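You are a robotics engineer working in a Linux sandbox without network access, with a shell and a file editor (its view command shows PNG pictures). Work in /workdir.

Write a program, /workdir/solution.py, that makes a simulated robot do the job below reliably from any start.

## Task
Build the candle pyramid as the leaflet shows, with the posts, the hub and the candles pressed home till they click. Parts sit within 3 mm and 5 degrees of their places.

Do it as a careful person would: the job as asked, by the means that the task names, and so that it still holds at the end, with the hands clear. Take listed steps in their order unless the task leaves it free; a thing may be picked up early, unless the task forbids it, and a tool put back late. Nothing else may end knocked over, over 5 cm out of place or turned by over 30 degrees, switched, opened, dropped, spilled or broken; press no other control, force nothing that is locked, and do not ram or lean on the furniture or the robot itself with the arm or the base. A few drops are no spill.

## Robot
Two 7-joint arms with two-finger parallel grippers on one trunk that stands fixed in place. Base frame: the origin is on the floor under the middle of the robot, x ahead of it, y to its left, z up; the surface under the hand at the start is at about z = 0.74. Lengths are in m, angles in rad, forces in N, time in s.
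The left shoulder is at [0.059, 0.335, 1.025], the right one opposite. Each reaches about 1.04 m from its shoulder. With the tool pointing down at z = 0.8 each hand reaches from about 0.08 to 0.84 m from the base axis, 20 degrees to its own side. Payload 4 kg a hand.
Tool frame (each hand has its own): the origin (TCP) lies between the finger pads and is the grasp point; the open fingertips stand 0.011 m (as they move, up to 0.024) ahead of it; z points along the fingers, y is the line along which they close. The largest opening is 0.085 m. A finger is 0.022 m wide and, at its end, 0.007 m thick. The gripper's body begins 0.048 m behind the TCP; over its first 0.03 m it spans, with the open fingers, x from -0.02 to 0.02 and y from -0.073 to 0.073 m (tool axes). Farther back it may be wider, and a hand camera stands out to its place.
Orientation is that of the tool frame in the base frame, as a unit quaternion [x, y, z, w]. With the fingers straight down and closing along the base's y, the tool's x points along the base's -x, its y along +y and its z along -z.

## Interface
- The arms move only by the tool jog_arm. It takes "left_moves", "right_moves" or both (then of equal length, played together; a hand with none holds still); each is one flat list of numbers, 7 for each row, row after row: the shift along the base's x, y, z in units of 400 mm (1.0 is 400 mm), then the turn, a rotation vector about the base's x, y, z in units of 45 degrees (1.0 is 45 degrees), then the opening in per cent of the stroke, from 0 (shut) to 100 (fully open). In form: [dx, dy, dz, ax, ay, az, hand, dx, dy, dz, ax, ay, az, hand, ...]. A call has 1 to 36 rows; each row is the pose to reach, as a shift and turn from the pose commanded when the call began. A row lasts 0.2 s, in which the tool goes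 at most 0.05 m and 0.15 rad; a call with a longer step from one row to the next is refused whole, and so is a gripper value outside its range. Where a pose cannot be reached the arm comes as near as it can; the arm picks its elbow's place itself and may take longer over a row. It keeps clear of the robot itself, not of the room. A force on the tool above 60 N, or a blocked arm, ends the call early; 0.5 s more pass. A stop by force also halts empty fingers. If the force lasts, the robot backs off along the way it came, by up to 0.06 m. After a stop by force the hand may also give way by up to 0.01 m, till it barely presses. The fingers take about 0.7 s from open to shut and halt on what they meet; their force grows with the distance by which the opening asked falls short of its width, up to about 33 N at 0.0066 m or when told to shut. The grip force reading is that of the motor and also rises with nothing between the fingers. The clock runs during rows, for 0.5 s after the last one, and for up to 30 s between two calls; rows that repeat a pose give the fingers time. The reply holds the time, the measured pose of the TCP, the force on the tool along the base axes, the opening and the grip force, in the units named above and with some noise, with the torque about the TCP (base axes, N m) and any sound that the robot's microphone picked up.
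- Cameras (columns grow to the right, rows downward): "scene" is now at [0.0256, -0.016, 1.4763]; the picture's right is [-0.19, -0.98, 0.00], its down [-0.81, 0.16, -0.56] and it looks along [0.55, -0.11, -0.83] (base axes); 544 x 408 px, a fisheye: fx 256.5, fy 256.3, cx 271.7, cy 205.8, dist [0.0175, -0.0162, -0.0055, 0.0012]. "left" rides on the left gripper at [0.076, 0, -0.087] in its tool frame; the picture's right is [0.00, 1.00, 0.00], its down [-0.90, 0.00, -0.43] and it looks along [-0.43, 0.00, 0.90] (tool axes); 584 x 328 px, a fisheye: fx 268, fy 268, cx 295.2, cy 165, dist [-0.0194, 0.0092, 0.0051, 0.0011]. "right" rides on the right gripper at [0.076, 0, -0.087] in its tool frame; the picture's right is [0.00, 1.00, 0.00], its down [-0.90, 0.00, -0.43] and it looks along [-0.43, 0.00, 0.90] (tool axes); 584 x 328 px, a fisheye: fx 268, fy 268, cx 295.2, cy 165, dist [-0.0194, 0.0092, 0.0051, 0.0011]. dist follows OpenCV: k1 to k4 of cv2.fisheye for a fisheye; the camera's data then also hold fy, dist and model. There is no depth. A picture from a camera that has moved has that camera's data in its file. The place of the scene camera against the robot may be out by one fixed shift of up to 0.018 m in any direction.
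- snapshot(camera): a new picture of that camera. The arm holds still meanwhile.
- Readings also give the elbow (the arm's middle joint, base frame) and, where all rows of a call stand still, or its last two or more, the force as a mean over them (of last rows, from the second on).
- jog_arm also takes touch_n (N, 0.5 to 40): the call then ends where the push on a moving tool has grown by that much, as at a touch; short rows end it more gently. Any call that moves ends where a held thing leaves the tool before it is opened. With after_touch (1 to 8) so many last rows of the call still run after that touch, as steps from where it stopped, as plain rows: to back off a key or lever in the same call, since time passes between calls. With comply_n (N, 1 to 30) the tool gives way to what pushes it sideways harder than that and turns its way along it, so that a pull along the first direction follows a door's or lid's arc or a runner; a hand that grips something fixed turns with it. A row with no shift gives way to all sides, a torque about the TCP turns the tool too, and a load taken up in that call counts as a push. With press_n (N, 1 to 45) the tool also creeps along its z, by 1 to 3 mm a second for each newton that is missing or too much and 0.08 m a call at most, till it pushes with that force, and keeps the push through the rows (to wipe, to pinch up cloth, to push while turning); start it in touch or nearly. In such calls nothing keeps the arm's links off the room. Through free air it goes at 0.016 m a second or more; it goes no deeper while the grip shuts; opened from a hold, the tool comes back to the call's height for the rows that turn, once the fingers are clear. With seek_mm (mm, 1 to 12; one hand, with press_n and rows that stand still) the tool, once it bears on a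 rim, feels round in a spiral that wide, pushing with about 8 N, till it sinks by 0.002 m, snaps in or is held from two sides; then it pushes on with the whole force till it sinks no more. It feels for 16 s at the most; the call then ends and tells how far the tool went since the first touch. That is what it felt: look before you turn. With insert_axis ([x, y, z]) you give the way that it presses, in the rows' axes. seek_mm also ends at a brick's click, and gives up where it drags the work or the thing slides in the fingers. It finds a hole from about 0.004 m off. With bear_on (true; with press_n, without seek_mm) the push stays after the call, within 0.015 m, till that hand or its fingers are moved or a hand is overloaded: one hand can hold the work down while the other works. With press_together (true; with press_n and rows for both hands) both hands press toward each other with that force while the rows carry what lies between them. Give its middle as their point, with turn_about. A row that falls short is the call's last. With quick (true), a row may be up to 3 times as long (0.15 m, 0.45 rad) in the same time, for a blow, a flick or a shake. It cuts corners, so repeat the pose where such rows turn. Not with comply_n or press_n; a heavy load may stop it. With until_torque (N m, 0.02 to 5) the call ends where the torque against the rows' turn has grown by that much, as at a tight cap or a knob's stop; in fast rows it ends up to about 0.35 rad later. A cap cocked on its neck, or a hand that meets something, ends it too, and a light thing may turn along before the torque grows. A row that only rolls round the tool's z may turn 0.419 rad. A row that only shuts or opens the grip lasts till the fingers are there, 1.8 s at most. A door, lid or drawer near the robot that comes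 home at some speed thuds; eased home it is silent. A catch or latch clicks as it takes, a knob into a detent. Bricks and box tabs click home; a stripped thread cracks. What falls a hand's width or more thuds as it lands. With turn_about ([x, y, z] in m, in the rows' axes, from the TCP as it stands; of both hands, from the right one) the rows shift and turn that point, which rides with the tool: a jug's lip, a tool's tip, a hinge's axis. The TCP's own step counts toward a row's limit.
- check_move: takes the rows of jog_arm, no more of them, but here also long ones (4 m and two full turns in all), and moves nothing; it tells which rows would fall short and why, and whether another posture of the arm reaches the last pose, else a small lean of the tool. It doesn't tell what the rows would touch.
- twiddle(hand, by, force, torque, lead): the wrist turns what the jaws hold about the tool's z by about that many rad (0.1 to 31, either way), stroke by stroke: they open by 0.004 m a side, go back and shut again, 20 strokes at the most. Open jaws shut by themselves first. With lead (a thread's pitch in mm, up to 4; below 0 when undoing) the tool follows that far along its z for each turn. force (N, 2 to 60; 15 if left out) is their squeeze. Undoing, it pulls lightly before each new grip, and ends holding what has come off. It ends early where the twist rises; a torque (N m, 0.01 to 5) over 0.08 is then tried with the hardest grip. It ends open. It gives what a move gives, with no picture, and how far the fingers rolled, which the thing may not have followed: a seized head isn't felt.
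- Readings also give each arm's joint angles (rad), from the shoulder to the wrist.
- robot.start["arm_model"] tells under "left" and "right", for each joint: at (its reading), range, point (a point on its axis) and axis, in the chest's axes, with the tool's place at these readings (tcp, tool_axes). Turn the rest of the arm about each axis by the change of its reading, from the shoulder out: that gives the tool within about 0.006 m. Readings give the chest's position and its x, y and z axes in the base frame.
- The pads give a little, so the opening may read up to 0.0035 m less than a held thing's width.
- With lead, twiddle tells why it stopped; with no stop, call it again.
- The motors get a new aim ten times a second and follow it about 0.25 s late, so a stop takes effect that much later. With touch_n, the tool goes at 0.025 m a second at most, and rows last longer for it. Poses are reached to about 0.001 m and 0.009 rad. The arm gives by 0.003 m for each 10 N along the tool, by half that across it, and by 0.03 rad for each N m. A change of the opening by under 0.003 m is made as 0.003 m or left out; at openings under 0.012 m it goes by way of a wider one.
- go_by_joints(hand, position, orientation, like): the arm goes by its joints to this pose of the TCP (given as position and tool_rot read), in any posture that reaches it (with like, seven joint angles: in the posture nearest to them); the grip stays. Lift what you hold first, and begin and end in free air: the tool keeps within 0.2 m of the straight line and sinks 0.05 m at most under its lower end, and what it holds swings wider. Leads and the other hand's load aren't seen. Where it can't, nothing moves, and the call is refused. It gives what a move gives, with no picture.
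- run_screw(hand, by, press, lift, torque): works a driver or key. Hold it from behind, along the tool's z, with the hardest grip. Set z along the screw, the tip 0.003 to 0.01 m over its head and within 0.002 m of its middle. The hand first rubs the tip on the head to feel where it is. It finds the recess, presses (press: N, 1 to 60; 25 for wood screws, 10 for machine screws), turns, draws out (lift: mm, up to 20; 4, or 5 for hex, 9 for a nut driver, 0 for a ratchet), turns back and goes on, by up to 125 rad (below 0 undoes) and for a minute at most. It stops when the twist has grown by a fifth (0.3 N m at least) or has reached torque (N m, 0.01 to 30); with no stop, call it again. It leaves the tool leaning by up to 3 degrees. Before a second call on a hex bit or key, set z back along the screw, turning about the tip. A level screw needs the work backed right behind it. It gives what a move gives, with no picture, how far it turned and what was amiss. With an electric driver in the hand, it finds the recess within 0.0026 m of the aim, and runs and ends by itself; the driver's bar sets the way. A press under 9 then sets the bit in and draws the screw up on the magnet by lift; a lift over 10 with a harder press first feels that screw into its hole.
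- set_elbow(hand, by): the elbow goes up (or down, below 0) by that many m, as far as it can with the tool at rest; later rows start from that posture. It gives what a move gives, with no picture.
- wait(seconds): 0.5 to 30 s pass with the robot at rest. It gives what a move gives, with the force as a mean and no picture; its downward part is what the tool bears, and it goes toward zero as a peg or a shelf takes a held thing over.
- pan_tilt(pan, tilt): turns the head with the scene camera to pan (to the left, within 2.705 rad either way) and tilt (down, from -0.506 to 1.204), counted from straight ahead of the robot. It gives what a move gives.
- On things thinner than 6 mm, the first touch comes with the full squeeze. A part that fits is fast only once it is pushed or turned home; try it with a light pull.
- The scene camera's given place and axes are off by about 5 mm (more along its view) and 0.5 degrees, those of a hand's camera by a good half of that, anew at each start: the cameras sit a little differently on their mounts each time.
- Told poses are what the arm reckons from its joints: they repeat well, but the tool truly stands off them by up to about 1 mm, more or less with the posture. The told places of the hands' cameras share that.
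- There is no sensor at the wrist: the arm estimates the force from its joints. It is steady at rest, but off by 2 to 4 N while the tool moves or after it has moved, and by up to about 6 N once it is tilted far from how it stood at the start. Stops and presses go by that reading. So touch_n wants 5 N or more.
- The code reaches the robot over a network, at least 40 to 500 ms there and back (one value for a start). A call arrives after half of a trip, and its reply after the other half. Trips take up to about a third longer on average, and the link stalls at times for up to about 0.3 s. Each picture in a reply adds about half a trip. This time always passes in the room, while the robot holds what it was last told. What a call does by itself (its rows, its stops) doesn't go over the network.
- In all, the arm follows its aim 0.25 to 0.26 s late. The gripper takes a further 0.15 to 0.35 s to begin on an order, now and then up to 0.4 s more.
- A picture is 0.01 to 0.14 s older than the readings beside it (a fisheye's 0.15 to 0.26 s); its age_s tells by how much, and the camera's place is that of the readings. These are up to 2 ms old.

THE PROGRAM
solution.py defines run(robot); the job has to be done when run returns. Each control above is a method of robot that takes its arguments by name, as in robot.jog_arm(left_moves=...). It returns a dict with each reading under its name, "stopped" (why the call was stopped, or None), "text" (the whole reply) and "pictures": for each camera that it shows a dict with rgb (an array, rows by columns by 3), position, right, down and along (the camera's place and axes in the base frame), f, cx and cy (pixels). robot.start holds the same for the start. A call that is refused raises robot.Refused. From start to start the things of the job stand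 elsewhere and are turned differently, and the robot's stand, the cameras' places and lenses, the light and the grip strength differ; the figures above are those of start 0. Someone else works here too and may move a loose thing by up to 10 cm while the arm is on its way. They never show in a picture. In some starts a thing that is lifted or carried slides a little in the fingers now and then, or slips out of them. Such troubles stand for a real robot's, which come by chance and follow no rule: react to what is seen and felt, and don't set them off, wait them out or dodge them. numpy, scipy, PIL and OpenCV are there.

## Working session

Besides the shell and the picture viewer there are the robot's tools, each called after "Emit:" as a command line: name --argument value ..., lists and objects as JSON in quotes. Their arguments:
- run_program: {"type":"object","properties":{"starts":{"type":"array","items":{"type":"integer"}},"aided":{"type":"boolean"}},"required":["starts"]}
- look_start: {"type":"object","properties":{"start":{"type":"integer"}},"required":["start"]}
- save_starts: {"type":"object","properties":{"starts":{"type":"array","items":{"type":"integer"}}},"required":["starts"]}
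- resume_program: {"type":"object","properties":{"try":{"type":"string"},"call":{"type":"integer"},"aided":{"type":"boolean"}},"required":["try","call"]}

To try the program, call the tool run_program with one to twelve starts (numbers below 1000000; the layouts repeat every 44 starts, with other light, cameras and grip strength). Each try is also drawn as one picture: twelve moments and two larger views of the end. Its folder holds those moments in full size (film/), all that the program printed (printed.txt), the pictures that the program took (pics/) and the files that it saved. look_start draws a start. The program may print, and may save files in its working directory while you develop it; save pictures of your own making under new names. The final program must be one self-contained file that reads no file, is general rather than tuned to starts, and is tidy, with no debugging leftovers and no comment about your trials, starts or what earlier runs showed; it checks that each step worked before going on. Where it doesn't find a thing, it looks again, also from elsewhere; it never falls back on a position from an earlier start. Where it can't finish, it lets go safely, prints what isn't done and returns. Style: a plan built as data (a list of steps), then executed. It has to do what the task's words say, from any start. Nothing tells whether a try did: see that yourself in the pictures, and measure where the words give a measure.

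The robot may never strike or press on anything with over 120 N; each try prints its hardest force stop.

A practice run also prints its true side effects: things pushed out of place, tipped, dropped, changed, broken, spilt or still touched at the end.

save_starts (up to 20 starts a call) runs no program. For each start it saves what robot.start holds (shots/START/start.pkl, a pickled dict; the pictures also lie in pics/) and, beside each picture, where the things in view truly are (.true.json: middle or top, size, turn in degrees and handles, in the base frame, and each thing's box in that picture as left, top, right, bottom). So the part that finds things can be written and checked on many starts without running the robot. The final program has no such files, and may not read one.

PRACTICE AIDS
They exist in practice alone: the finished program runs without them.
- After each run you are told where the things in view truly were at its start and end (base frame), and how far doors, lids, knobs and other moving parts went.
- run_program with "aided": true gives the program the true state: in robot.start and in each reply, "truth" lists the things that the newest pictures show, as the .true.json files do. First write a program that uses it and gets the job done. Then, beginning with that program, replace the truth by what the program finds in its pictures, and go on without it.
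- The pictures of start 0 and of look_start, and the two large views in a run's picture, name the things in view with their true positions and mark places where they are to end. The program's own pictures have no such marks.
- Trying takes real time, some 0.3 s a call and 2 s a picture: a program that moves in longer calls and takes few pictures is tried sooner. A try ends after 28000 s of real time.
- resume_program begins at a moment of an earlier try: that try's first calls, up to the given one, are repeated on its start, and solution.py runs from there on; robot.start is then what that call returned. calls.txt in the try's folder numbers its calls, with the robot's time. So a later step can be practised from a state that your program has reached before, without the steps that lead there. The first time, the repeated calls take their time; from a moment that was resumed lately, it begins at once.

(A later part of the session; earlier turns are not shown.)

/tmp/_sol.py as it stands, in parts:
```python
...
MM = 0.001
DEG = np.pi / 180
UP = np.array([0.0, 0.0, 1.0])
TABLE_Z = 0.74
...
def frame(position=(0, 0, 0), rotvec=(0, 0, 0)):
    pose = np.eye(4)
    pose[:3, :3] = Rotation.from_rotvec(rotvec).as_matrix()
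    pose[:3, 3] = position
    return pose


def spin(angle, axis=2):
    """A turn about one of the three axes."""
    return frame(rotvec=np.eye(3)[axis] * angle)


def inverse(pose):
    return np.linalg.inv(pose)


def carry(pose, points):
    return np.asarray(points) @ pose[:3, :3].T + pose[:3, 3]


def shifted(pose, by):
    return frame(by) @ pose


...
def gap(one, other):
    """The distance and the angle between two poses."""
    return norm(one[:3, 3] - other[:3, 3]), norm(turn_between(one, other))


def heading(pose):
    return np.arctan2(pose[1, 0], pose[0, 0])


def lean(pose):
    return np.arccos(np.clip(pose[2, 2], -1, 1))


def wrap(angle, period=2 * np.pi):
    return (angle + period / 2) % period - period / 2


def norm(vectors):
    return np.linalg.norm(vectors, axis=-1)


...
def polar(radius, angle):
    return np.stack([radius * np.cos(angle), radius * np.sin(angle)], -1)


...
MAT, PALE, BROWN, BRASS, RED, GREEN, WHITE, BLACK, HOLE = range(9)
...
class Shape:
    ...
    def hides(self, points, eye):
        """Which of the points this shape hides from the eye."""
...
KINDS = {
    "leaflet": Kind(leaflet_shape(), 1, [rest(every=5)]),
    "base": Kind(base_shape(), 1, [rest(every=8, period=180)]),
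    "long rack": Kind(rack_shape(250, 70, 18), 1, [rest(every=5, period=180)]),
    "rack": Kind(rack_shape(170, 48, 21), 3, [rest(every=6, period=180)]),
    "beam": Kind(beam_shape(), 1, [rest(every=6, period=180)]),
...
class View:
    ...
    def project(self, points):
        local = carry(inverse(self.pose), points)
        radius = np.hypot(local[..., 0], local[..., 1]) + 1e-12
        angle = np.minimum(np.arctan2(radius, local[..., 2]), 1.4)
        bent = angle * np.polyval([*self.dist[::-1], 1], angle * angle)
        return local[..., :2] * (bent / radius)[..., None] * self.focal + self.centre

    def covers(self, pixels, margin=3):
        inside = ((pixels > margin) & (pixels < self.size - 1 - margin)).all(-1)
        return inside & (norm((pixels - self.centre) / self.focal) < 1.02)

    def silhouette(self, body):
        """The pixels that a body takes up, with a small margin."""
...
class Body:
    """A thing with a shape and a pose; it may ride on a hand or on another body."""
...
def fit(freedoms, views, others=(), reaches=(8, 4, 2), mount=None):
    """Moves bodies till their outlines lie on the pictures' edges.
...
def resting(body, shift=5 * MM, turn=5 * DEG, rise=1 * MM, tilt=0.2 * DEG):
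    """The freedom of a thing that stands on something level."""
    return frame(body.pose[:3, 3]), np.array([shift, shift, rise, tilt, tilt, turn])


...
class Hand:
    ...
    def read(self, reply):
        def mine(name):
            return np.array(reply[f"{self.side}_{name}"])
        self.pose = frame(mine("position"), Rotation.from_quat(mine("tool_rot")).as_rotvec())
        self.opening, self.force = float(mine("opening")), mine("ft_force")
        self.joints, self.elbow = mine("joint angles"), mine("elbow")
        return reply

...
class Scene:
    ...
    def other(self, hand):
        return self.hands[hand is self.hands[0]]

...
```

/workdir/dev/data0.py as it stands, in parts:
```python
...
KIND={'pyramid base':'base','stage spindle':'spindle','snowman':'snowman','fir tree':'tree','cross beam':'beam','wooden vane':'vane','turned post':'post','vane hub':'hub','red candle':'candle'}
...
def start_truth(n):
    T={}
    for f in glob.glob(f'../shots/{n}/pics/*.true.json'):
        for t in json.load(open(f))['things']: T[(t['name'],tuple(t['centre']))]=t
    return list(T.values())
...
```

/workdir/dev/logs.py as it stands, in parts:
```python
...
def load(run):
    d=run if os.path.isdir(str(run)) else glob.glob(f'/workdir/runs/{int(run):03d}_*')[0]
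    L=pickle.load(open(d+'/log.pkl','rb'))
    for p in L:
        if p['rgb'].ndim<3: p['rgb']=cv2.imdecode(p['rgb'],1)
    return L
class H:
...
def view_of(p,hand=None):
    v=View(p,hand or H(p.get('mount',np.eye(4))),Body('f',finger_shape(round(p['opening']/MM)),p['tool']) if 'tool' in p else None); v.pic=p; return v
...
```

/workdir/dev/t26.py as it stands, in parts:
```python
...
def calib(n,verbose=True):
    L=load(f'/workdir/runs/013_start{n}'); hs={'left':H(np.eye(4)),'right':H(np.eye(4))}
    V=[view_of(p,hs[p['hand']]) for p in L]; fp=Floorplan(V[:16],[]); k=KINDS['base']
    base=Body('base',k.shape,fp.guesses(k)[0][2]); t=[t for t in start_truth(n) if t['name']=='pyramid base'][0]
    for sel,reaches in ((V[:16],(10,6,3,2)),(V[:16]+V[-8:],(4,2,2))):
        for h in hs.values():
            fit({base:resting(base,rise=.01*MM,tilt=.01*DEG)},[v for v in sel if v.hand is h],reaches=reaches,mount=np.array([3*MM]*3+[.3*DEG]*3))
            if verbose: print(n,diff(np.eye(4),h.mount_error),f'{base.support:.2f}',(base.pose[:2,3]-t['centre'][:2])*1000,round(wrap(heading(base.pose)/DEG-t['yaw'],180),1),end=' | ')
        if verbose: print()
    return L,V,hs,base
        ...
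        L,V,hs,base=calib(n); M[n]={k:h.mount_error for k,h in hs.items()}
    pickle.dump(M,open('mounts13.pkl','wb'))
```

```bash
cd /workdir/dev; cat > src/65_find.py <<'E'
# ---------------------------------------------------------------- finding things

CELL = 4 * MM
MAT_AREA = np.array([(0.16, -0.70), (1.10, 0.70)])


@lru_cache(maxsize=None)
def samples(shape):
    """Some points a little inside a shape, and their colours."""
    tones = np.unique(shape.tones)
    chosen = np.concatenate([mine[np.linspace(0, len(mine) - 1, 72 // len(tones)).astype(int)]
                             for mine in (np.flatnonzero(shape.tones == tone) for tone in tones)])
    near = cKDTree(shape.skin).query_ball_point(shape.skin[chosen], 0.014)
    return np.array([shape.skin[some].mean(0) for some in near]), shape.tones[chosen]


class Floorplan:
    """What the views show at each place and height over the mat, apart from the things known."""

    def __init__(self, views, known=(), area=MAT_AREA):
        self.views, self.corner = views, area[0]
        self.blocks = np.ceil((area[1] - area[0]) / CELL / 4).astype(int)
        self.clear = [~view.silhouette(view.fingers) & view.covers(np.indices(view.size).T) for view in views]
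        self.taken = [np.zeros(view.colours.shape, bool) for view in views]
        self.layers = {}
        self.bare = self.layer(MAT, 0)[..., 0] > 0.5
        for body in known:
            self.explain(body)

    def explain(self, body):
        colours = range(8) if body.name == "leaflet" else np.unique(body.shape.tones)
        for view, taken in zip(self.views, self.taken):
            taken[colours] |= view.silhouette(body)
        self.layers = {}

    def place(self, cells):
        return self.corner + np.multiply(cells, CELL)

    def layer(self, colour, height):
        """For each cell, the shares of the views that speak for and against the colour being there."""
        if (colour, height) not in self.layers:
            coarse = self.place(np.indices(self.blocks).transpose(1, 2, 0) * 4 + 1.5)
            points = np.dstack([coarse, np.full(self.blocks, TABLE_Z + height)])
            sums = 0
            for view, clear, taken in zip(self.views, self.clear, self.taken):
                chance, free = view.colours[colour], clear & ~taken[colour]
                picture = np.dstack([chance * free, ~chance * free, clear * np.uint8(255)])
                nearness = (0.3 / norm(points - view.pose[:3, 3])) ** 2
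                grid = cv2.resize(np.dstack([view.project(points), nearness]).astype(np.float32), None, fx=4, fy=4)
                sums = sums + cv2.remap(picture, grid[..., 0], grid[..., 1], cv2.INTER_LINEAR) * grid[..., 2:]
            self.layers[colour, height] = sums[..., :2] / (sums[..., 2:] + 30)
        return self.layers[colour, height]

    def table(self):
        """The corners of the mat."""
        bare = cv2.morphologyEx(self.bare.astype(np.uint8), cv2.MORPH_OPEN, np.ones((7, 7)))
        return self.place(cv2.convexHull(np.argwhere(bare))[:, 0])

    def scores(self, shape, pose):
        """How well a shape in this attitude matches at each cell: its colours inside, others around."""
        points, tones = samples(shape)
        points = carry(pose, points)
        ways = polar(1.0, np.arange(16) * 22.5 * DEG)
        to_edge = (carry(pose, shape.skin)[:, :2] @ ways.T).max(0) - points[:, :2] @ ways.T + 6 * MM
        around = points[:, :2] + ways[to_edge.argmin(1)] * to_edge.min(1)[:, None]
        total = np.zeros(self.blocks * 4, np.float32)
        for point, outside, colour in zip(points, around, tones):
            spacing = 8 * MM if point[2] < 0.045 else 20 * MM
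            layer = self.layer(colour, round(point[2] / spacing) * spacing)
            for place, (plus, minus) in ((point[:2], (1, 0.3)), (outside, (-1, 0))):
                here, there = zip(*[(slice(max(-k, 0), max(n - max(k, 0), 0)), slice(max(k, 0), max(n + min(k, 0), 0)))
                                    for k, n in zip(np.rint(place / CELL).astype(int), total.shape)])
                total[here] += plus * layer[there][..., 0] - minus * layer[there][..., 1]
        return total / len(points)

    def guesses(self, kind, table):
        """Poses in which a kind of thing may lie on the table, the likeliest first."""
        found = []
        for rest in kind.rests:
            for yaw in rest.yaws:
                pose = spin(yaw) @ rest.pose
                scores = self.scores(kind.shape, pose)
                peaks = np.argwhere((scores >= cv2.dilate(scores, np.ones((7, 7)))) & (scores > 0.01))
                found += [(scores[i, j], rest, shifted(pose, (*self.place((i, j)), TABLE_Z))) for i, j in peaks]
        found = [guess for guess in found if inset(table, carry(guess[2], kind.shape.middle)) > 0]
        return sorted(found, key=lambda guess: -guess[0])


def inset(polygon, point):
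    """How far inside a polygon a point lies."""
    return cv2.pointPolygonTest(polygon.astype(np.float32), (float(point[0]), float(point[1])), True)


E
cat > t25.py <<'E'
from logs import *
from data0 import start_truth, KIND
M=pickle.load(open('mounts13.pkl','rb'))
for n in map(int,sys.argv[1:]):
  L=load(f'/workdir/runs/013_start{n}'); hs={k:H(m) for k,m in M[n].items()}
  V=[view_of(p,hs[p['hand']]) for p in L[:16]]; T=start_truth(n)
  fp=Floorplan(V,[]); tb=fp.table(); print(n,tb.min(0),tb.max(0))
  for name,k in KINDS.items():
    t0=time.time(); G=fp.guesses(k,tb); out=[]
    for sc,rs,P in G:
        c=carry(P,k.shape.middle)
        if all(norm(c-o[2])>max(0.02,min(0.05,k.shape.radius*.6)) for o in out): out.append((sc,P,c,[r is rs for r in k.rests].index(True)))
        if len(out)>=k.count+2: break
    tt=np.array([t['centre'][:2] for t in T if KIND.get(t['name'])==name]).reshape(-1,2)
    print('  ',name,[(round(float(sc),2),int(norm(tt-c[:2]).min()*1000) if len(tt) else (c[:2]*1000).round().astype(int).tolist()+[round(heading(P)/DEG)]) for sc,P,c,ri in out],end='')
    for sc,P,c,_ in out[:k.count]: fp.explain(Body(name,k.shape,P))
  print()
E
python3 t25.py 0 17 16 19
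```

```text
0 [ 0.31 -0.7 ] [1.04 0.54]
   leaflet [(0.28, [909, -271, -145]), (0.26, [879, -177, -10]), (0.24, [941, -223, 5])]   base [(0.62, 2), (0.09, 51), (0.08, 53)]   long rack [(0.76, [612, 176, 95]), (0.46, [388, -352, 85]), (0.46, [384, -300, 95])]   rack [(0.76, [528, -340, 96]), (0.62, [380, -340, 96]), (0.56, [492, 284, 84]), (0.39, [380, -284, 96]), (0.28, [472, -396, 174])]   beam [(0.76, 1), (0.13, 64), (0.08, 90)]   hub [(0.76, 1)]   spindle [(0.53, 0)]   post [(0.19, 993), (0.16, 482), (0.15, 116), (0.14, 2)]   candle [(0.62, 130), (0.57, 86), (0.55, 2), (0.53, 42)]   snowman [(0.3, 4), (0.06, 493), (0.06, 508)]   tree [(0.24, 1), (0.24, 602), (0.21, 203), (0.19, 623)]   vane [(0.9, 2), (0.9, 2), (0.87, 0), (0.73, 5), (0.72, 7), (0.5, 36), (0.47, 7), (0.44, 398)]
17 [ 0.41 -0.62] [1.1  0.64]
   leaflet [(0.42, [939, -101, -10]), (0.32, [972, -154, 15]), (0.3, [875, -35, -100])]   base [(0.63, 2), (0.12, 124), (0.08, 89)]   long rack [(0.82, [692, 276, 95]), (0.48, [484, -228, 100]), (0.46, [624, -276, 90])]   rack [(0.75, [628, -236, 96]), (0.63, [476, -192, 78]), (0.59, [600, 332, 90]), (0.39, [628, -308, 84]), (0.29, [480, -132, 60])]   beam [(0.8, 1), (0.14, 67), (0.13, 61)]   hub [(0.72, 2)]   spindle [(0.51, 1), (0.04, 337), (0.04, 627)]   post [(0.22, 480), (0.19, 637), (0.16, 4), (0.16, 5)]   candle [(0.59, 130), (0.59, 41), (0.59, 2), (0.59, 89)]   snowman [(0.29, 5), (0.15, 533), (0.06, 719)]   tree [(0.27, 2), (0.22, 11), (0.21, 345), (0.19, 638)]   vane [(0.94, 4), (0.75, 2), (0.75, 4), (0.63, 6), (0.56, 2), (0.49, 5), (0.49, 29), (0.4, 43)]
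16 [ 0.26 -0.62] [1.   0.64]
   leaflet [(0.32, [867, 63, -10]), (0.29, [803, 79, -175]), (0.26, [817, 25, -80])]   base [(0.63, 2), (0.08, 122), (0.08, 126)]   long rack [(0.83, [572, 312, 100]), (0.48, [564, 376, 95]), (0.33, [312, -256, 80])]   rack [(0.69, [472, -240, 96]), (0.62, [328, -216, 96]), (0.53, [452, 348, 96]), (0.28, [476, -180, 78]), (0.24, [328, -156, 78])]   beam [(0.79, 1), (0.13, 61), (0.13, 48)]   hub [(0.68, 2)]   spindle [(0.19, 2), (0.05, 534)]   post [(0.26, 1), (0.15, 0), (0.15, 641), (0.13, 581)]   candle [(0.56, 130), (0.56, 2), (0.53, 86), (0.51, 42)]   snowman [(0.27, 3), (0.05, 422), (0.05, 275)]   tree [(0.24, 337), (0.23, 2), (0.21, 610), (0.2, 3)]   vane [(0.93, 1), (0.91, 1), (0.7, 6), (0.59, 3), (0.51, 4), (0.45, 43), (0.38, 8), (0.36, 38)]
19 [ 0.26 -0.7 ] [1.   0.49]
   leaflet [(0.34, [831, -109, -10]), (0.26, [777, -99, 170]), (0.23, [867, -47, -100])]   base [(0.62, 2), (0.14, 89), (0.07, 49)]   long rack [(0.85, [544, 120, 95]), (0.46, [328, -476, 95]), (0.44, [544, 40, 85])]   rack [(0.67, [324, -440, 96]), (0.66, [480, -396, 102]), (0.58, [448, 196, 96]), (0.29, [340, -488, 108]), (0.26, [512, -484, 108])]   beam [(0.84, 2), (0.22, 56), (0.2, 62)]   hub [(0.77, 1), (0.01, 623)]   spindle [(0.55, 1)]   post [(0.12, 3), (0.11, 2), (0.11, 543), (0.1, 945)]   candle [(0.59, 2), (0.53, 130), (0.52, 42), (0.51, 86)]   snowman [(0.33, 3), (0.04, 723), (0.03, 613)]   tree [(0.24, 1), (0.2, 510), (0.17, 2), (0.16, 514)]   vane [(0.9, 2), (0.61, 5), (0.57, 5), (0.57, 5), (0.56, 7), (0.52, 9), (0.46, 43), (0.45, 45)]
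```

```bash
cd /workdir/dev; python3 - <<'E'
p='src/65_find.py'; s=open(p).read()
s=s.replace("""            sums = 0
""","""            sums = 0
""").replace("nearness = (0.3 / norm(points - view.pose[:3, 3])) ** 2","nearness = (0.3 / norm(points - UP * height - view.pose[:3, 3])) ** 2")
s=s.replace('''def inset(polygon''','''def best_views(body, views, count=5):
    """The views that show a body whole and from near by."""
    points = carry(body.pose, samples(body.shape)[0][::4])

    def worth(view):
        eye, back = view.pose[:3, 3], inverse(view.fingers.pose)
        shown = view.covers(view.project(points)) & ~view.fingers.shape.hides(carry(back, points), carry(back, eye))
        return shown.mean() ** 2 / norm(body.middle - eye)
    ranked = sorted(((worth(view), i) for i, view in enumerate(views)), reverse=True)
    return [views[i] for value, i in ranked[:count] if value > 0.25 * ranked[0][0]]


def overlap(one, other):
    """The share of a body's surface that lies in or at another."""
    return (cKDTree(other.points()).query(one.points())[0] < 6 * MM).mean()


def inset(polygon''')
open(p,'w').write(s)
E
cat > t27.py <<'E'
from logs import *
from data0 import start_truth, KIND
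M=pickle.load(open('mounts13.pkl','rb'))
def free(b,name):
    if name=='vane': return frame(b.middle),np.array([6*MM,6*MM,3*MM,6*DEG,6*DEG,8*DEG])
    if name=='leaflet': return resting(b,30*MM,15*DEG,.1*MM)
    return frame(b.middle),np.array([5*MM,5*MM,2*MM if name in('spindle','post','candle') else .3*MM,.2*DEG,.2*DEG,8*DEG])
for n in map(int,sys.argv[1:]):
  L=load(f'/workdir/runs/013_start{n}'); hs={k:H(m) for k,m in M[n].items()}
  V=[view_of(p,hs[p['hand']]) for p in L[:16]]; T=start_truth(n); t0=time.time()
  fp=Floorplan(V,[]); tb=fp.table(); known=[]
  for name,k in KINDS.items():
    G=fp.guesses(k,tb); out=[]
    for sc,rs,P in G:
        c=carry(P,k.shape.middle)
        if sc<0.3*G[0][0]: break
        if all(norm(c-o[2])>max(0.012,k.shape.radius*.2) or (rs is not o[3]) or gap(P,o[1])[1]>25*DEG for o in out): out.append((sc,P,c,rs))
        if len(out)>=(k.count+6 if name!='vane' else 60): break
    C=[]
    for sc,P,c,rs in out:
        b=Body(name,k.shape,P); W=best_views(b,V)
        if not W: continue
        fit({b:free(b,name)},W,known,reaches=(20,12,6,3) if name=='leaflet' else (5,3,2)); b.sc=sc; b.ri=[r is rs for r in k.rests].index(True); C.append(b)
    A=[]
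    for b in sorted(C,key=lambda b:-b.contrast):
        if all(overlap(b,a)<0.3 for a in A): A.append(b)
    tt=[t for t in T if KIND.get(t['name'])==name]
    def e(b):
        if not tt: return f"{(b.pose[:2,3]*1000).round()}{heading(b.pose)/DEG:.0f}"
        t=min(tt,key=lambda t:norm(t['centre']-b.middle)); r=f"{norm(t['centre']-b.middle)*1000:.0f}"
        return r+(f"/{wrap(heading(b.pose)/DEG-t['yaw'],360):.0f}/{lean(b.pose)/DEG-t['tilt']:.0f}r{b.ri}" if name=='vane' else '')
    print(' ',name,' '.join(f"{'|' if i==k.count else ''}({b.sc:.2f} {b.support:.2f} {b.contrast:.2f} {e(b)})" for i,b in enumerate(A[:k.count+(2 if name=='vane' else 1)])),end='')
    for b in A[:k.count]: fp.explain(b); known.append(b)
  print('\n==',n,f'{time.time()-t0:.0f}s')
E
python3 t27.py 0 17 > /tmp/a.txt & python3 t27.py 16 19 > /tmp/b.txt; wait; cat /tmp/a.txt /tmp/b.txt
```

```text
  leaflet (0.25 0.71 0.61 [ 753. -183.]-1) |(0.23 0.35 0.08 [ 774. -213.]9)  base (0.63 0.74 0.59 1)  long rack (0.76 0.82 0.62 [610. 176.]90) |(0.46 0.44 0.20 [ 389. -349.]90)  rack (0.76 0.64 0.43 [ 528. -340.]90) (0.56 0.57 0.41 [495. 285.]86) (0.62 0.58 0.36 [ 381. -340.]91)  beam (0.76 0.87 0.72 0)  hub (0.76 0.83 0.71 1)  spindle (0.52 0.63 0.39 2)  post (0.13 0.73 0.27 1) (0.18 0.56 0.22 998) |(0.09 0.73 0.21 1)  candle (0.61 0.87 0.83 131) (0.56 0.86 0.78 87) (0.55 0.86 0.77 1) (0.52 0.86 0.74 43)  snowman (0.29 0.72 0.40 1)  tree (0.17 0.62 0.46 1) (0.24 0.61 0.44 1) |(0.19 0.38 0.04 627)  vane (0.90 0.88 0.76 1/-1/0r0) (0.91 0.88 0.73 0/0/-1r0) (0.88 0.86 0.72 1/-0/1r0) (0.90 0.88 0.72 1/1/-1r0) (0.63 0.82 0.52 1/-0/-0r4) (0.49 0.85 0.43 1/-0/-1r4) |(0.58 0.44 0.24 19/177/-29r1) (0.53 0.44 0.22 18/-176/-26r1)
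== 0 30s
  leaflet (0.40 0.75 0.62 [ 851. -117.]4) |(0.26 0.30 0.06 [925. -43.]-103)  base (0.63 0.74 0.60 1)  long rack (0.82 0.80 0.62 [691. 277.]94) |(0.46 0.56 0.35 [ 622. -278.]90)  rack (0.75 0.58 0.49 [ 631. -238.]89) (0.62 0.57 0.35 [ 476. -192.]78) (0.59 0.49 0.35 [601. 332.]91)  beam (0.80 0.85 0.78 1)  hub (0.72 0.88 0.77 0)  spindle (0.49 0.77 0.43 1)  post (0.17 0.79 0.36 1) (0.16 0.75 0.30 1) |(0.21 0.48 0.20 486)  candle (0.58 0.89 0.82 132) (0.58 0.88 0.80 0) (0.58 0.91 0.78 88) (0.58 0.88 0.77 44)  snowman (0.29 0.73 0.39 1)  tree (0.22 0.68 0.51 1) (0.27 0.64 0.45 1) |(0.19 0.37 0.06 638)  vane (0.94 0.91 0.76 2/-0/1r0) (0.86 0.86 0.71 2/0/-1r0) (0.74 0.82 0.64 1/1/1r2) (0.75 0.86 0.63 1/-0/-2r0) (0.54 0.88 0.48 1/1/-0r4) (0.68 0.73 0.42 8/1/163r3) |(0.44 0.41 0.20 18/-165/-22r1) (0.43 0.43 0.18 15/-176/-31r1)
== 17 35s
  leaflet (0.31 0.60 0.50 [729.  85.]-6) |(0.28 0.36 0.13 [999.  95.]-177)  base (0.63 0.68 0.55 1)  long rack (0.82 0.71 0.46 [571. 314.]99) |(0.33 0.34 0.15 [ 333. -204.]95)  rack (0.62 0.57 0.46 [ 330. -215.]96) (0.68 0.63 0.39 [ 470. -239.]93) (0.53 0.46 0.30 [451. 349.]93)  beam (0.79 0.85 0.73 1)  hub (0.68 0.88 0.70 1)  spindle (0.19 0.61 0.23 1)  post (0.26 0.73 0.39 1) (0.16 0.73 0.22 1) |(0.12 0.28 0.11 578)  candle (0.55 0.84 0.77 131) (0.55 0.86 0.76 2) (0.50 0.86 0.74 43) (0.52 0.84 0.73 87)  snowman (0.28 0.64 0.36 1)  tree (0.20 0.63 0.46 1) (0.23 0.58 0.43 0) |(0.24 0.37 0.05 340)  vane (0.91 0.86 0.72 1/0/1r0) (0.93 0.84 0.63 1/1/-1r0) (0.90 0.84 0.60 1/-0/2r0) (0.52 0.89 0.45 1/-0/0r4) (0.61 0.86 0.44 1/-0/1r1) (0.41 0.41 0.29 45/97/12r4) |(0.40 0.44 0.25 14/165/39r0) (0.45 0.45 0.23 15/-162/-13r1)
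== 16 31s
  leaflet (0.33 0.64 0.49 [ 704. -115.]1) |(0.27 0.40 0.14 [985. -94.]-176)  base (0.61 0.69 0.57 0)  long rack (0.85 0.80 0.51 [547. 120.]94) |(0.44 0.45 0.22 [ 331. -426.]95)  rack (0.66 0.64 0.40 [ 480. -397.]103) (0.66 0.48 0.32 [ 327. -439.]95) (0.58 0.50 0.30 [448. 198.]96)  beam (0.84 0.79 0.68 1)  hub (0.76 0.65 0.42 1)  spindle (0.53 0.72 0.35 1)  post (0.11 0.68 0.28 1) (0.13 0.74 0.25 1) |(0.08 0.48 0.19 897)  candle (0.52 0.88 0.76 130) (0.58 0.84 0.76 2) (0.51 0.83 0.69 87) (0.51 0.79 0.69 43)  snowman (0.33 0.64 0.36 1)  tree (0.16 0.65 0.45 1) (0.24 0.61 0.41 2) |(0.12 0.40 0.07 545)  vane (0.90 0.91 0.79 0/0/0r0) (0.54 0.84 0.50 1/0/0r0) (0.56 0.72 0.46 1/-0/-1r1) (0.52 0.84 0.46 1/0/-0r4) (0.57 0.87 0.45 1/0/1r1) (0.53 0.83 0.41 1/0/0r4) |(0.45 0.60 0.39 17/3/71r2) (0.42 0.46 0.31 45/98/27r4)
== 19 33s
```

```bash
cd /workdir/dev; ls -la . src; wc -l src/*.py; cat src/10_frames.py src/15_dev.py src/20_shapes.py
```

```text
.:
total 232
drwxr-xr-x 3 agent agent  4096 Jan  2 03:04 .
drwxr-xr-x 8 agent agent  4096 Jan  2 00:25 ..
-rw-r--r-- 1 agent agent   426 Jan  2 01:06 build.py
-rw-r--r-- 1 agent agent   176 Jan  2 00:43 calR.npy
-rw-r--r-- 1 agent agent  1592 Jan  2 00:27 cam0.py
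-rw-r--r-- 1 agent agent  1528 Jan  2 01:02 colours.tmpl
-rw-r--r-- 1 agent agent  1220 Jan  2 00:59 data0.py
-rw-r--r-- 1 agent agent   428 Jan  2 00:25 e1.py
-rw-r--r-- 1 agent agent  2118 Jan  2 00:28 e2.py
-rw-r--r-- 1 agent agent  2426 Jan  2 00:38 e3.py
-rw-r--r-- 1 agent agent  1346 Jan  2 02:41 e4.py
-rw-r--r-- 1 agent agent  1749 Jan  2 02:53 g1.py
-rw-r--r-- 1 agent agent  2030 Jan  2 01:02 gmm.py
-rw-r--r-- 1 agent agent  2944 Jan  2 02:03 joint.py
-rw-r--r-- 1 agent agent  1713 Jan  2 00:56 label.py
-rw-r--r-- 1 agent agent  3489 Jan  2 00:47 lib.py
-rw-r--r-- 1 agent agent  1673 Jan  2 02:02 logs.py
-rw-r--r-- 1 agent agent   440 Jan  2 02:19 m0.pkl
-rw-r--r-- 1 agent agent  2173 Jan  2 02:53 mock.py
-rw-r--r-- 1 agent agent  4093 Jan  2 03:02 mounts13.pkl
-rw-r--r-- 1 agent agent 11107 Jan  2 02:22 p1.py
-rw-r--r-- 1 agent agent 10757 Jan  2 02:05 p2.py
-rw-r--r-- 1 agent agent  1270 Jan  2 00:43 rect.py
-rw-r--r-- 1 agent agent   809 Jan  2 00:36 show.py
drwxr-xr-x 2 agent agent  4096 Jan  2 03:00 src
-rw-r--r-- 1 agent agent  1005 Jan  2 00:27 t1.py
-rw-r--r-- 1 agent agent  1381 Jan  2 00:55 t10.py
-rw-r--r-- 1 agent agent  1401 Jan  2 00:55 t11.py
-rw-r--r-- 1 agent agent   293 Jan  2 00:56 t12.py
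-rw-r--r-- 1 agent agent   875 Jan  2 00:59 t13.py
-rw-r--r-- 1 agent agent  1163 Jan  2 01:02 t14.py
-rw-r--r-- 1 agent agent   509 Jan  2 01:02 t15.py
-rw-r--r-- 1 agent agent   268 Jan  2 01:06 t16.py
-rw-r--r-- 1 agent agent   737 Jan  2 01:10 t17.py
-rw-r--r-- 1 agent agent  1371 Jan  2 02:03 t18.py
-rw-r--r-- 1 agent agent  2245 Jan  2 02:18 t19.py
-rw-r--r-- 1 agent agent   918 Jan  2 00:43 t2.py
-rw-r--r-- 1 agent agent  2474 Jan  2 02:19 t20.py
-rw-r--r-- 1 agent agent  2349 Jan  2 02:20 t21.py
-rw-r--r-- 1 agent agent   759 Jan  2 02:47 t22.py
-rw-r--r-- 1 agent agent   189 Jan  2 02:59 t23.py
-rw-r--r-- 1 agent agent   729 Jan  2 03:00 t24.py
-rw-r--r-- 1 agent agent  1001 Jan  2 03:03 t25.py
-rw-r--r-- 1 agent agent  1054 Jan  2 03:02 t26.py
-rw-r--r-- 1 agent agent  2027 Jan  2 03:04 t27.py
-rw-r--r-- 1 agent agent   746 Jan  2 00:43 t3.py
-rw-r--r-- 1 agent agent   932 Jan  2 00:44 t4.py
-rw-r--r-- 1 agent agent   835 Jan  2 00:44 t5.py
-rw-r--r-- 1 agent agent   406 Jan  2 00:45 t6.py
-rw-r--r-- 1 agent agent  1445 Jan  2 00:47 t7.py
-rw-r--r-- 1 agent agent   378 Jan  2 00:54 t8.py
-rw-r--r-- 1 agent agent  1532 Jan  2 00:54 t9.py
-rw-r--r-- 1 agent agent  1017 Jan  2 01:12 why.py
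-rw-r--r-- 1 agent agent  2006 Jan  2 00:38 x0.py

src:
total 80
drwxr-xr-x 2 agent agent 4096 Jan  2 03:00 .
drwxr-xr-x 3 agent agent 4096 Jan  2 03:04 ..
-rw-r--r-- 1 agent agent 2193 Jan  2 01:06 10_frames.py
-rw-r--r-- 1 agent agent 1763 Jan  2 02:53 15_dev.py
-rw-r--r-- 1 agent agent 8317 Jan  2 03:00 20_shapes.py
-rw-r--r-- 1 agent agent 3595 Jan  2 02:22 25_parts.py
-rw-r--r-- 1 agent agent 1243 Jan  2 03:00 26_kinds.py
-rw-r--r-- 1 agent agent 1344 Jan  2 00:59 27_gripper.py
-rw-r--r-- 1 agent agent 2893 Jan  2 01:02 29_colours.py
-rw-r--r-- 1 agent agent 2569 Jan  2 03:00 30_view.py
-rw-r--r-- 1 agent agent 7509 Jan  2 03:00 40_fit.py
-rw-r--r-- 1 agent agent 5945 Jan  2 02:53 50_hand.py
-rw-r--r-- 1 agent agent 3954 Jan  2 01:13 60_room.py
-rw-r--r-- 1 agent agent 5657 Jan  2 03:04 65_find.py
-rw-r--r-- 1 agent agent 2094 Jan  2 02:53 70_scene.py
   92 src/10_frames.py
   26 src/15_dev.py
  158 src/20_shapes.py
   92 src/25_parts.py
   28 src/26_kinds.py
   31 src/27_gripper.py
   57 src/29_colours.py
   52 src/30_view.py
  151 src/40_fit.py
  119 src/50_hand.py
   75 src/60_room.py
  110 src/65_find.py
   58 src/70_scene.py
 1049 total
"""Builds the candle pyramid of the leaflet with two arms and their hand cameras.

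Every part is found by its colours, measured by fitting its outline to the
pictures, measured again in the fingers, set or pressed into its place and
then checked.  Lengths are in metres, except where shapes are drawn (mm).
"""
from collections import namedtuple
from functools import lru_cache

import cv2
import numpy as np
from scipy.spatial import cKDTree
from scipy.spatial.transform import Rotation

MM = 0.001
DEG = np.pi / 180
UP = np.array([0.0, 0.0, 1.0])
TABLE_Z = 0.74


class Trouble(Exception):
    """A step did not go as it should."""


# ---------------------------------------------------------------- frames

def frame(position=(0, 0, 0), rotvec=(0, 0, 0)):
    pose = np.eye(4)
    pose[:3, :3] = Rotation.from_rotvec(rotvec).as_matrix()
    pose[:3, 3] = position
    return pose


def spin(angle, axis=2):
    """A turn about one of the three axes."""
    return frame(rotvec=np.eye(3)[axis] * angle)


def inverse(pose):
    return np.linalg.inv(pose)


def carry(pose, points):
    return np.asarray(points) @ pose[:3, :3].T + pose[:3, 3]


def shifted(pose, by):
    return frame(by) @ pose


def placed(pose, position):
    return shifted(pose, np.asarray(position) - pose[:3, 3])


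def turn_between(start, end):
    return Rotation.from_matrix(end[:3, :3] @ start[:3, :3].T).as_rotvec()


def gap(one, other):
    """The distance and the angle between two poses."""
    return norm(one[:3, 3] - other[:3, 3]), norm(turn_between(one, other))


def heading(pose):
    return np.arctan2(pose[1, 0], pose[0, 0])


def lean(pose):
    return np.arccos(np.clip(pose[2, 2], -1, 1))


def wrap(angle, period=2 * np.pi):
    return (angle + period / 2) % period - period / 2


def norm(vectors):
    return np.linalg.norm(vectors, axis=-1)


def unit(vectors):
    return vectors / (norm(vectors)[..., None] + 1e-12)


def polar(radius, angle):
    return np.stack([radius * np.cos(angle), radius * np.sin(angle)], -1)


def tool_down(yaw, pitch=0.0):
    """Fingers down.  The camera looks toward yaw; pitch swings the fingertips that way."""
    return spin(yaw) @ spin(np.pi - pitch, 1)


import pickle, time  #DEV
np.set_printoptions(suppress=True, linewidth=200, precision=1)  #DEV
DEV = dict(views=[], truth=None, time=0, scene=None, out=open('notes.txt', 'w') if __name__ != 'lib' else None)  #DEV
def note(*a):  #DEV
    print(f"[{DEV['time']:.0f}]", *[f"{x:.2f}" if isinstance(x, (float, np.floating)) else x for x in a], file=DEV["out"], flush=True)  #DEV
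def show(pose):  #DEV
    return f"{pose[:3, 3] * 1000}{Rotation.from_matrix(pose[:3, :3]).as_euler('ZYX', degrees=True)}"  #DEV
def diff(a, b):  #DEV
    return f"{(b[:3, 3] - a[:3, 3]) * 1000}{turn_between(a, b) / DEG}"  #DEV
def dev_move(hand, poses, options, reply):  #DEV
    DEV["time"] = reply["time"]  #DEV
    extra = [l for l in reply["text"].split("\n") if not l.startswith(("left_", "right_", "chest", "head", "time", "truth", "stopped"))]  #DEV
    note("   mv", hand.side[0], len(poses), hand.pose[:3, 3] * 1000, "err", diff(poses[-1], hand.pose), "w", hand.opening * 1000, "F", hand.force, options or "", (reply["stopped"] or "")[:75], *[e[:300] for e in extra if "joints allow" not in e])  #DEV
def dev_view(view, picture):  #DEV
    view.index = len(DEV["views"])  #DEV
    DEV["views"].append(dict(picture, hand=view.hand.side, tool=view.fingers.pose, opening=view.hand.opening, truth=DEV["truth"], tag="", rgb=cv2.imencode(".png", picture["rgb"])[1]))  #DEV
    dev_state()  #DEV
def dev_state(tag=None):  #DEV
    v = DEV["views"][-1]  #DEV
    v["tag"] = tag or v["tag"]  #DEV
    scene = DEV["scene"]  #DEV
    if scene:  #DEV
        v["bodies"] = [(b.name, b.pose) for b in scene.bodies]  #DEV
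        v["mount"] = [h.mount_error for h in scene.hands if h.side == v["hand"]][0]  #DEV
def dev_save():  #DEV
    pickle.dump(DEV["views"], open("log.pkl", "wb"))  #DEV
# ---------------------------------------------------------------- shapes

MAT, PALE, BROWN, BRASS, RED, GREEN, WHITE, BLACK, HOLE = range(9)


def circle(radius, at=(0, 0), step=2.0):
    count = int(np.clip(2 * np.pi * radius / step, 16, 160))
    return polar(radius, np.arange(count) * 2 * np.pi / count) + at


def rectangle(x0, x1, y0, y1):
    return np.array([(x0, y0), (x1, y0), (x1, y1), (x0, y1)], float)


def between(a, b, step):
    """Points spread evenly over a line, without its ends."""
    count = max(1, int(round(norm(b - a) / step)))
    return a + (b - a) * ((np.arange(count) + 0.5) / count)[:, None]


def level(points, z):
    return np.column_stack([points, np.broadcast_to(z, len(points))])


class Shape:
    """A rigid thing, drawn in millimetres from turned profiles and prisms."""

    def __init__(self, step=2.0):
        self.step = step
        self.edges = np.zeros((0, 17))   # point, tangent, two face normals, way out, colour, is a hole
        self.flanks = np.zeros((0, 7))   # axis x, y; radius, z; normal r, z; colour
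        self.cones = np.zeros((0, 6))    # axis x, y; z0, z1; r0, r1
        self.blocks = []                 # planes of convex blocks
        self.corners = np.zeros((0, 3))  # their corners
        self.skin = np.zeros((0, 3))     # points all over its surface
        self.tones = np.zeros(0, int)    # their colours
        self.middle, self.radius = np.zeros(3), 0.0

    def _edge(self, points, tangent, one, other, colour, out=None):
        way = unit(one + other) if out is None else out
        columns = (points * MM, tangent, one, other, way, [colour, out is not None])
        rows = np.hstack([np.broadcast_to(c, (len(points), np.shape(c)[-1])) for c in columns])
        self.edges = np.vstack([self.edges, rows])

    def _cover(self, points, colour):
        skin, tones = np.vstack([self.skin, points * MM]), np.append(self.tones, [colour] * len(points))
        keep = np.unique(np.rint(skin / (4 * MM)), axis=0, return_index=True)[1]
        self.skin, self.tones = skin[keep], tones[keep]
        self.middle, self.radius = (skin.min(0) + skin.max(0)) / 2, norm(np.ptp(skin, axis=0)) / 2

    def turned(self, profile, colour, at=(0, 0), under=True):
        """A solid of revolution; profile holds (radius, z) from the foot upward."""
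        outline = np.array([(0, profile[0][1])] + list(profile) + [(0, profile[-1][1])], float)
        ways = unit(np.diff(outline, axis=0))
        normals = ways[:, ::-1] * (1, -1)
        for i, (radius, z) in enumerate(outline[1:-1]):
            bend = ways[i, 0] * ways[i + 1, 1] - ways[i, 1] * ways[i + 1, 0]
            if bend > 0.05 and radius > 1 and (under or i):
                ring = circle(radius, step=self.step)
                out = level(unit(ring), 0)
                one, other = (out * n[0] + UP * n[1] for n in normals[i:i + 2])
                self._edge(level(ring + at, z), np.cross(UP, out), one, other, colour)
        for a, b, normal in zip(outline[:-1], outline[1:], normals):
            if b[1] > a[1]:
                self.cones = np.vstack([self.cones, np.array([*at, a[1], b[1], a[0], b[0]]) * MM])
                rows = [[*np.multiply([*at, *p], MM), *normal, colour] for p in between(a, b, self.step)]
                self.flanks = np.vstack([self.flanks, rows])
            for radius, z in np.vstack([a, between(a, b, 6)]):
                self._cover(level(circle(radius, at, 6), z), colour)
        return self

    def ball(self, radius, z, colour, span=70):
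        angles = np.linspace(-span, span, 11) * DEG
        return self.turned(polar(radius, angles) + (0, z), colour)

    def prism(self, outline, z0, z1, colour, pose=np.eye(4), foot=None):
        """A convex outline (anticlockwise) raised from z0 to z1; foot is another outline at z0."""
        low = carry(pose, level(outline if foot is None else foot, z0))
        high = carry(pose, level(outline, z1))
        axis = pose[:3, 2]
        sides = unit(np.cross(np.roll(low, -1, 0) - low, high - low))
        for i, side in enumerate(sides):
            j = (i + 1) % len(low)
            for a, b, other in ((low[i], low[j], -axis), (high[i], high[j], axis), (low[j], high[j], sides[j])):
                self._edge(between(a, b, self.step), unit(b - a), side, other, colour)
            spacing = 2.5 * self.step
            pairs = zip(between(low[i], low[j], spacing), between(high[i], high[j], spacing))
            self._cover(np.vstack([np.vstack([a, between(a, b, spacing), b, between(b, high.mean(0), spacing)])
                                   for a, b in pairs] + [low[i], high[i]]), colour)
        normals = np.vstack([sides, -axis, axis])
        through = np.vstack([low, low[0], high[0]]) * MM
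        self.blocks.append(level(normals, (normals * through).sum(1)))
        self.corners = np.vstack([self.corners, low * MM, high * MM])
        return self

    def hole(self, outline, z, colour=HOLE):
        """The mouth of a hole in a level face."""
        for a, b in zip(outline, np.roll(outline, -1, 0)):
            way = np.append(unit(b - a), 0)
            self._edge(level(between(a, b, 1.5), z), way, UP, UP, colour, np.cross(way, UP))
        return self

    def outline(self, eye):
        """The edges that face the eye: point, tangent, way out, colour, and whether it is a boundary."""
        e = self.edges
        sight = unit(eye - e[:, :3])
        one, other = (sight * e[:, 6:9]).sum(1), (sight * e[:, 9:12]).sum(1)
        front, back = np.maximum(one, other), np.minimum(one, other)
        is_hole = e[:, 16] > 0
        sharp = (e[:, 6:9] * e[:, 9:12]).sum(1) < 0.5
        keep = np.where(is_hole, front > 0.25, (front > 0) & ((back <= 0) | (sharp & (back > 0.2))))
        lift = np.where(is_hole[:, None], e[:, 6:9], e[:, 12:15])
        parts = [np.column_stack([e[:, :6], e[:, 12:16], is_hole | (back <= 0), lift])[keep]]
        f = self.flanks
        flat = eye[:2] - f[:, :2]
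        cosine = (f[:, 2] - f[:, 5] / f[:, 4] * (eye[2] - f[:, 3])) / (norm(flat) + 1e-9)
        keep = np.abs(cosine) < 0.95
        f, flat, cosine = f[keep], flat[keep], cosine[keep]
        for side in (1, -1):
            out = level(polar(1.0, np.arctan2(flat[:, 1], flat[:, 0]) + side * np.arccos(cosine)), 0)
            point = level(f[:, :2], f[:, 3]) + out * f[:, 2:3]
            normal = out * f[:, 4:5] + UP * f[:, 5:6]
            tangent = UP * f[:, 4:5] - out * f[:, 5:6]
            parts.append(np.column_stack([point, tangent, normal, f[:, 6], np.ones(len(f)), normal]))
        return np.vstack(parts)

    def may_hide(self, points, eye):
        """Which lines from the eye to the points come near this shape (both in its own frame)."""
        rays, middle = points - eye, self.middle - eye
        t = np.clip(rays @ middle / (rays * rays).sum(-1), 0, 1)
        return norm(rays * t[..., None] - middle) < self.radius + 2 * MM

    def hides(self, points, eye):
        """Which of the points this shape hides from the eye."""
        hidden = np.zeros(len(points), bool)
        ray = eye - points
        for planes in self.blocks:
            height = points @ planes[:, :3].T - planes[:, 3]
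            rate = ray @ planes[:, :3].T
            t = -height / np.where(np.abs(rate) < 1e-9, 1e-9, rate)
            enter = np.where(rate < 0, t, 0).max(1).clip(0)
            hidden |= enter < np.where(rate >= 0, t, 1).min(1).clip(None, 1)
        if len(self.cones):
            x, y, z0, z1, r0, r1 = self.cones.T
            rise = np.where(np.abs(ray[:, 2:]) < 1e-9, 1e-9, ray[:, 2:])
            ta, tb = (z0 - points[:, 2:]) / rise, (z1 - points[:, 2:]) / rise
            first, last = np.minimum(ta, tb).clip(0), np.maximum(ta, tb).clip(None, 1)
            slope = (r1 - r0) / (z1 - z0)
            px, py, pr = points[:, :1] - x, points[:, 1:2] - y, r0 + slope * (points[:, 2:] - z0)
            a = ray[:, :1] ** 2 + ray[:, 1:2] ** 2 - (slope * rise) ** 2
            b = px * ray[:, :1] + py * ray[:, 1:2] - pr * slope * rise
            c = px ** 2 + py ** 2 - pr ** 2
            nearest = np.clip(-b / np.maximum(a, 1e-12), first, last)
            inside = np.min([(a * t + 2 * b) * t + c for t in (first, last, nearest)], 0) < 0
            hidden |= (inside & (first < last)).any(1)
        return hidden
```

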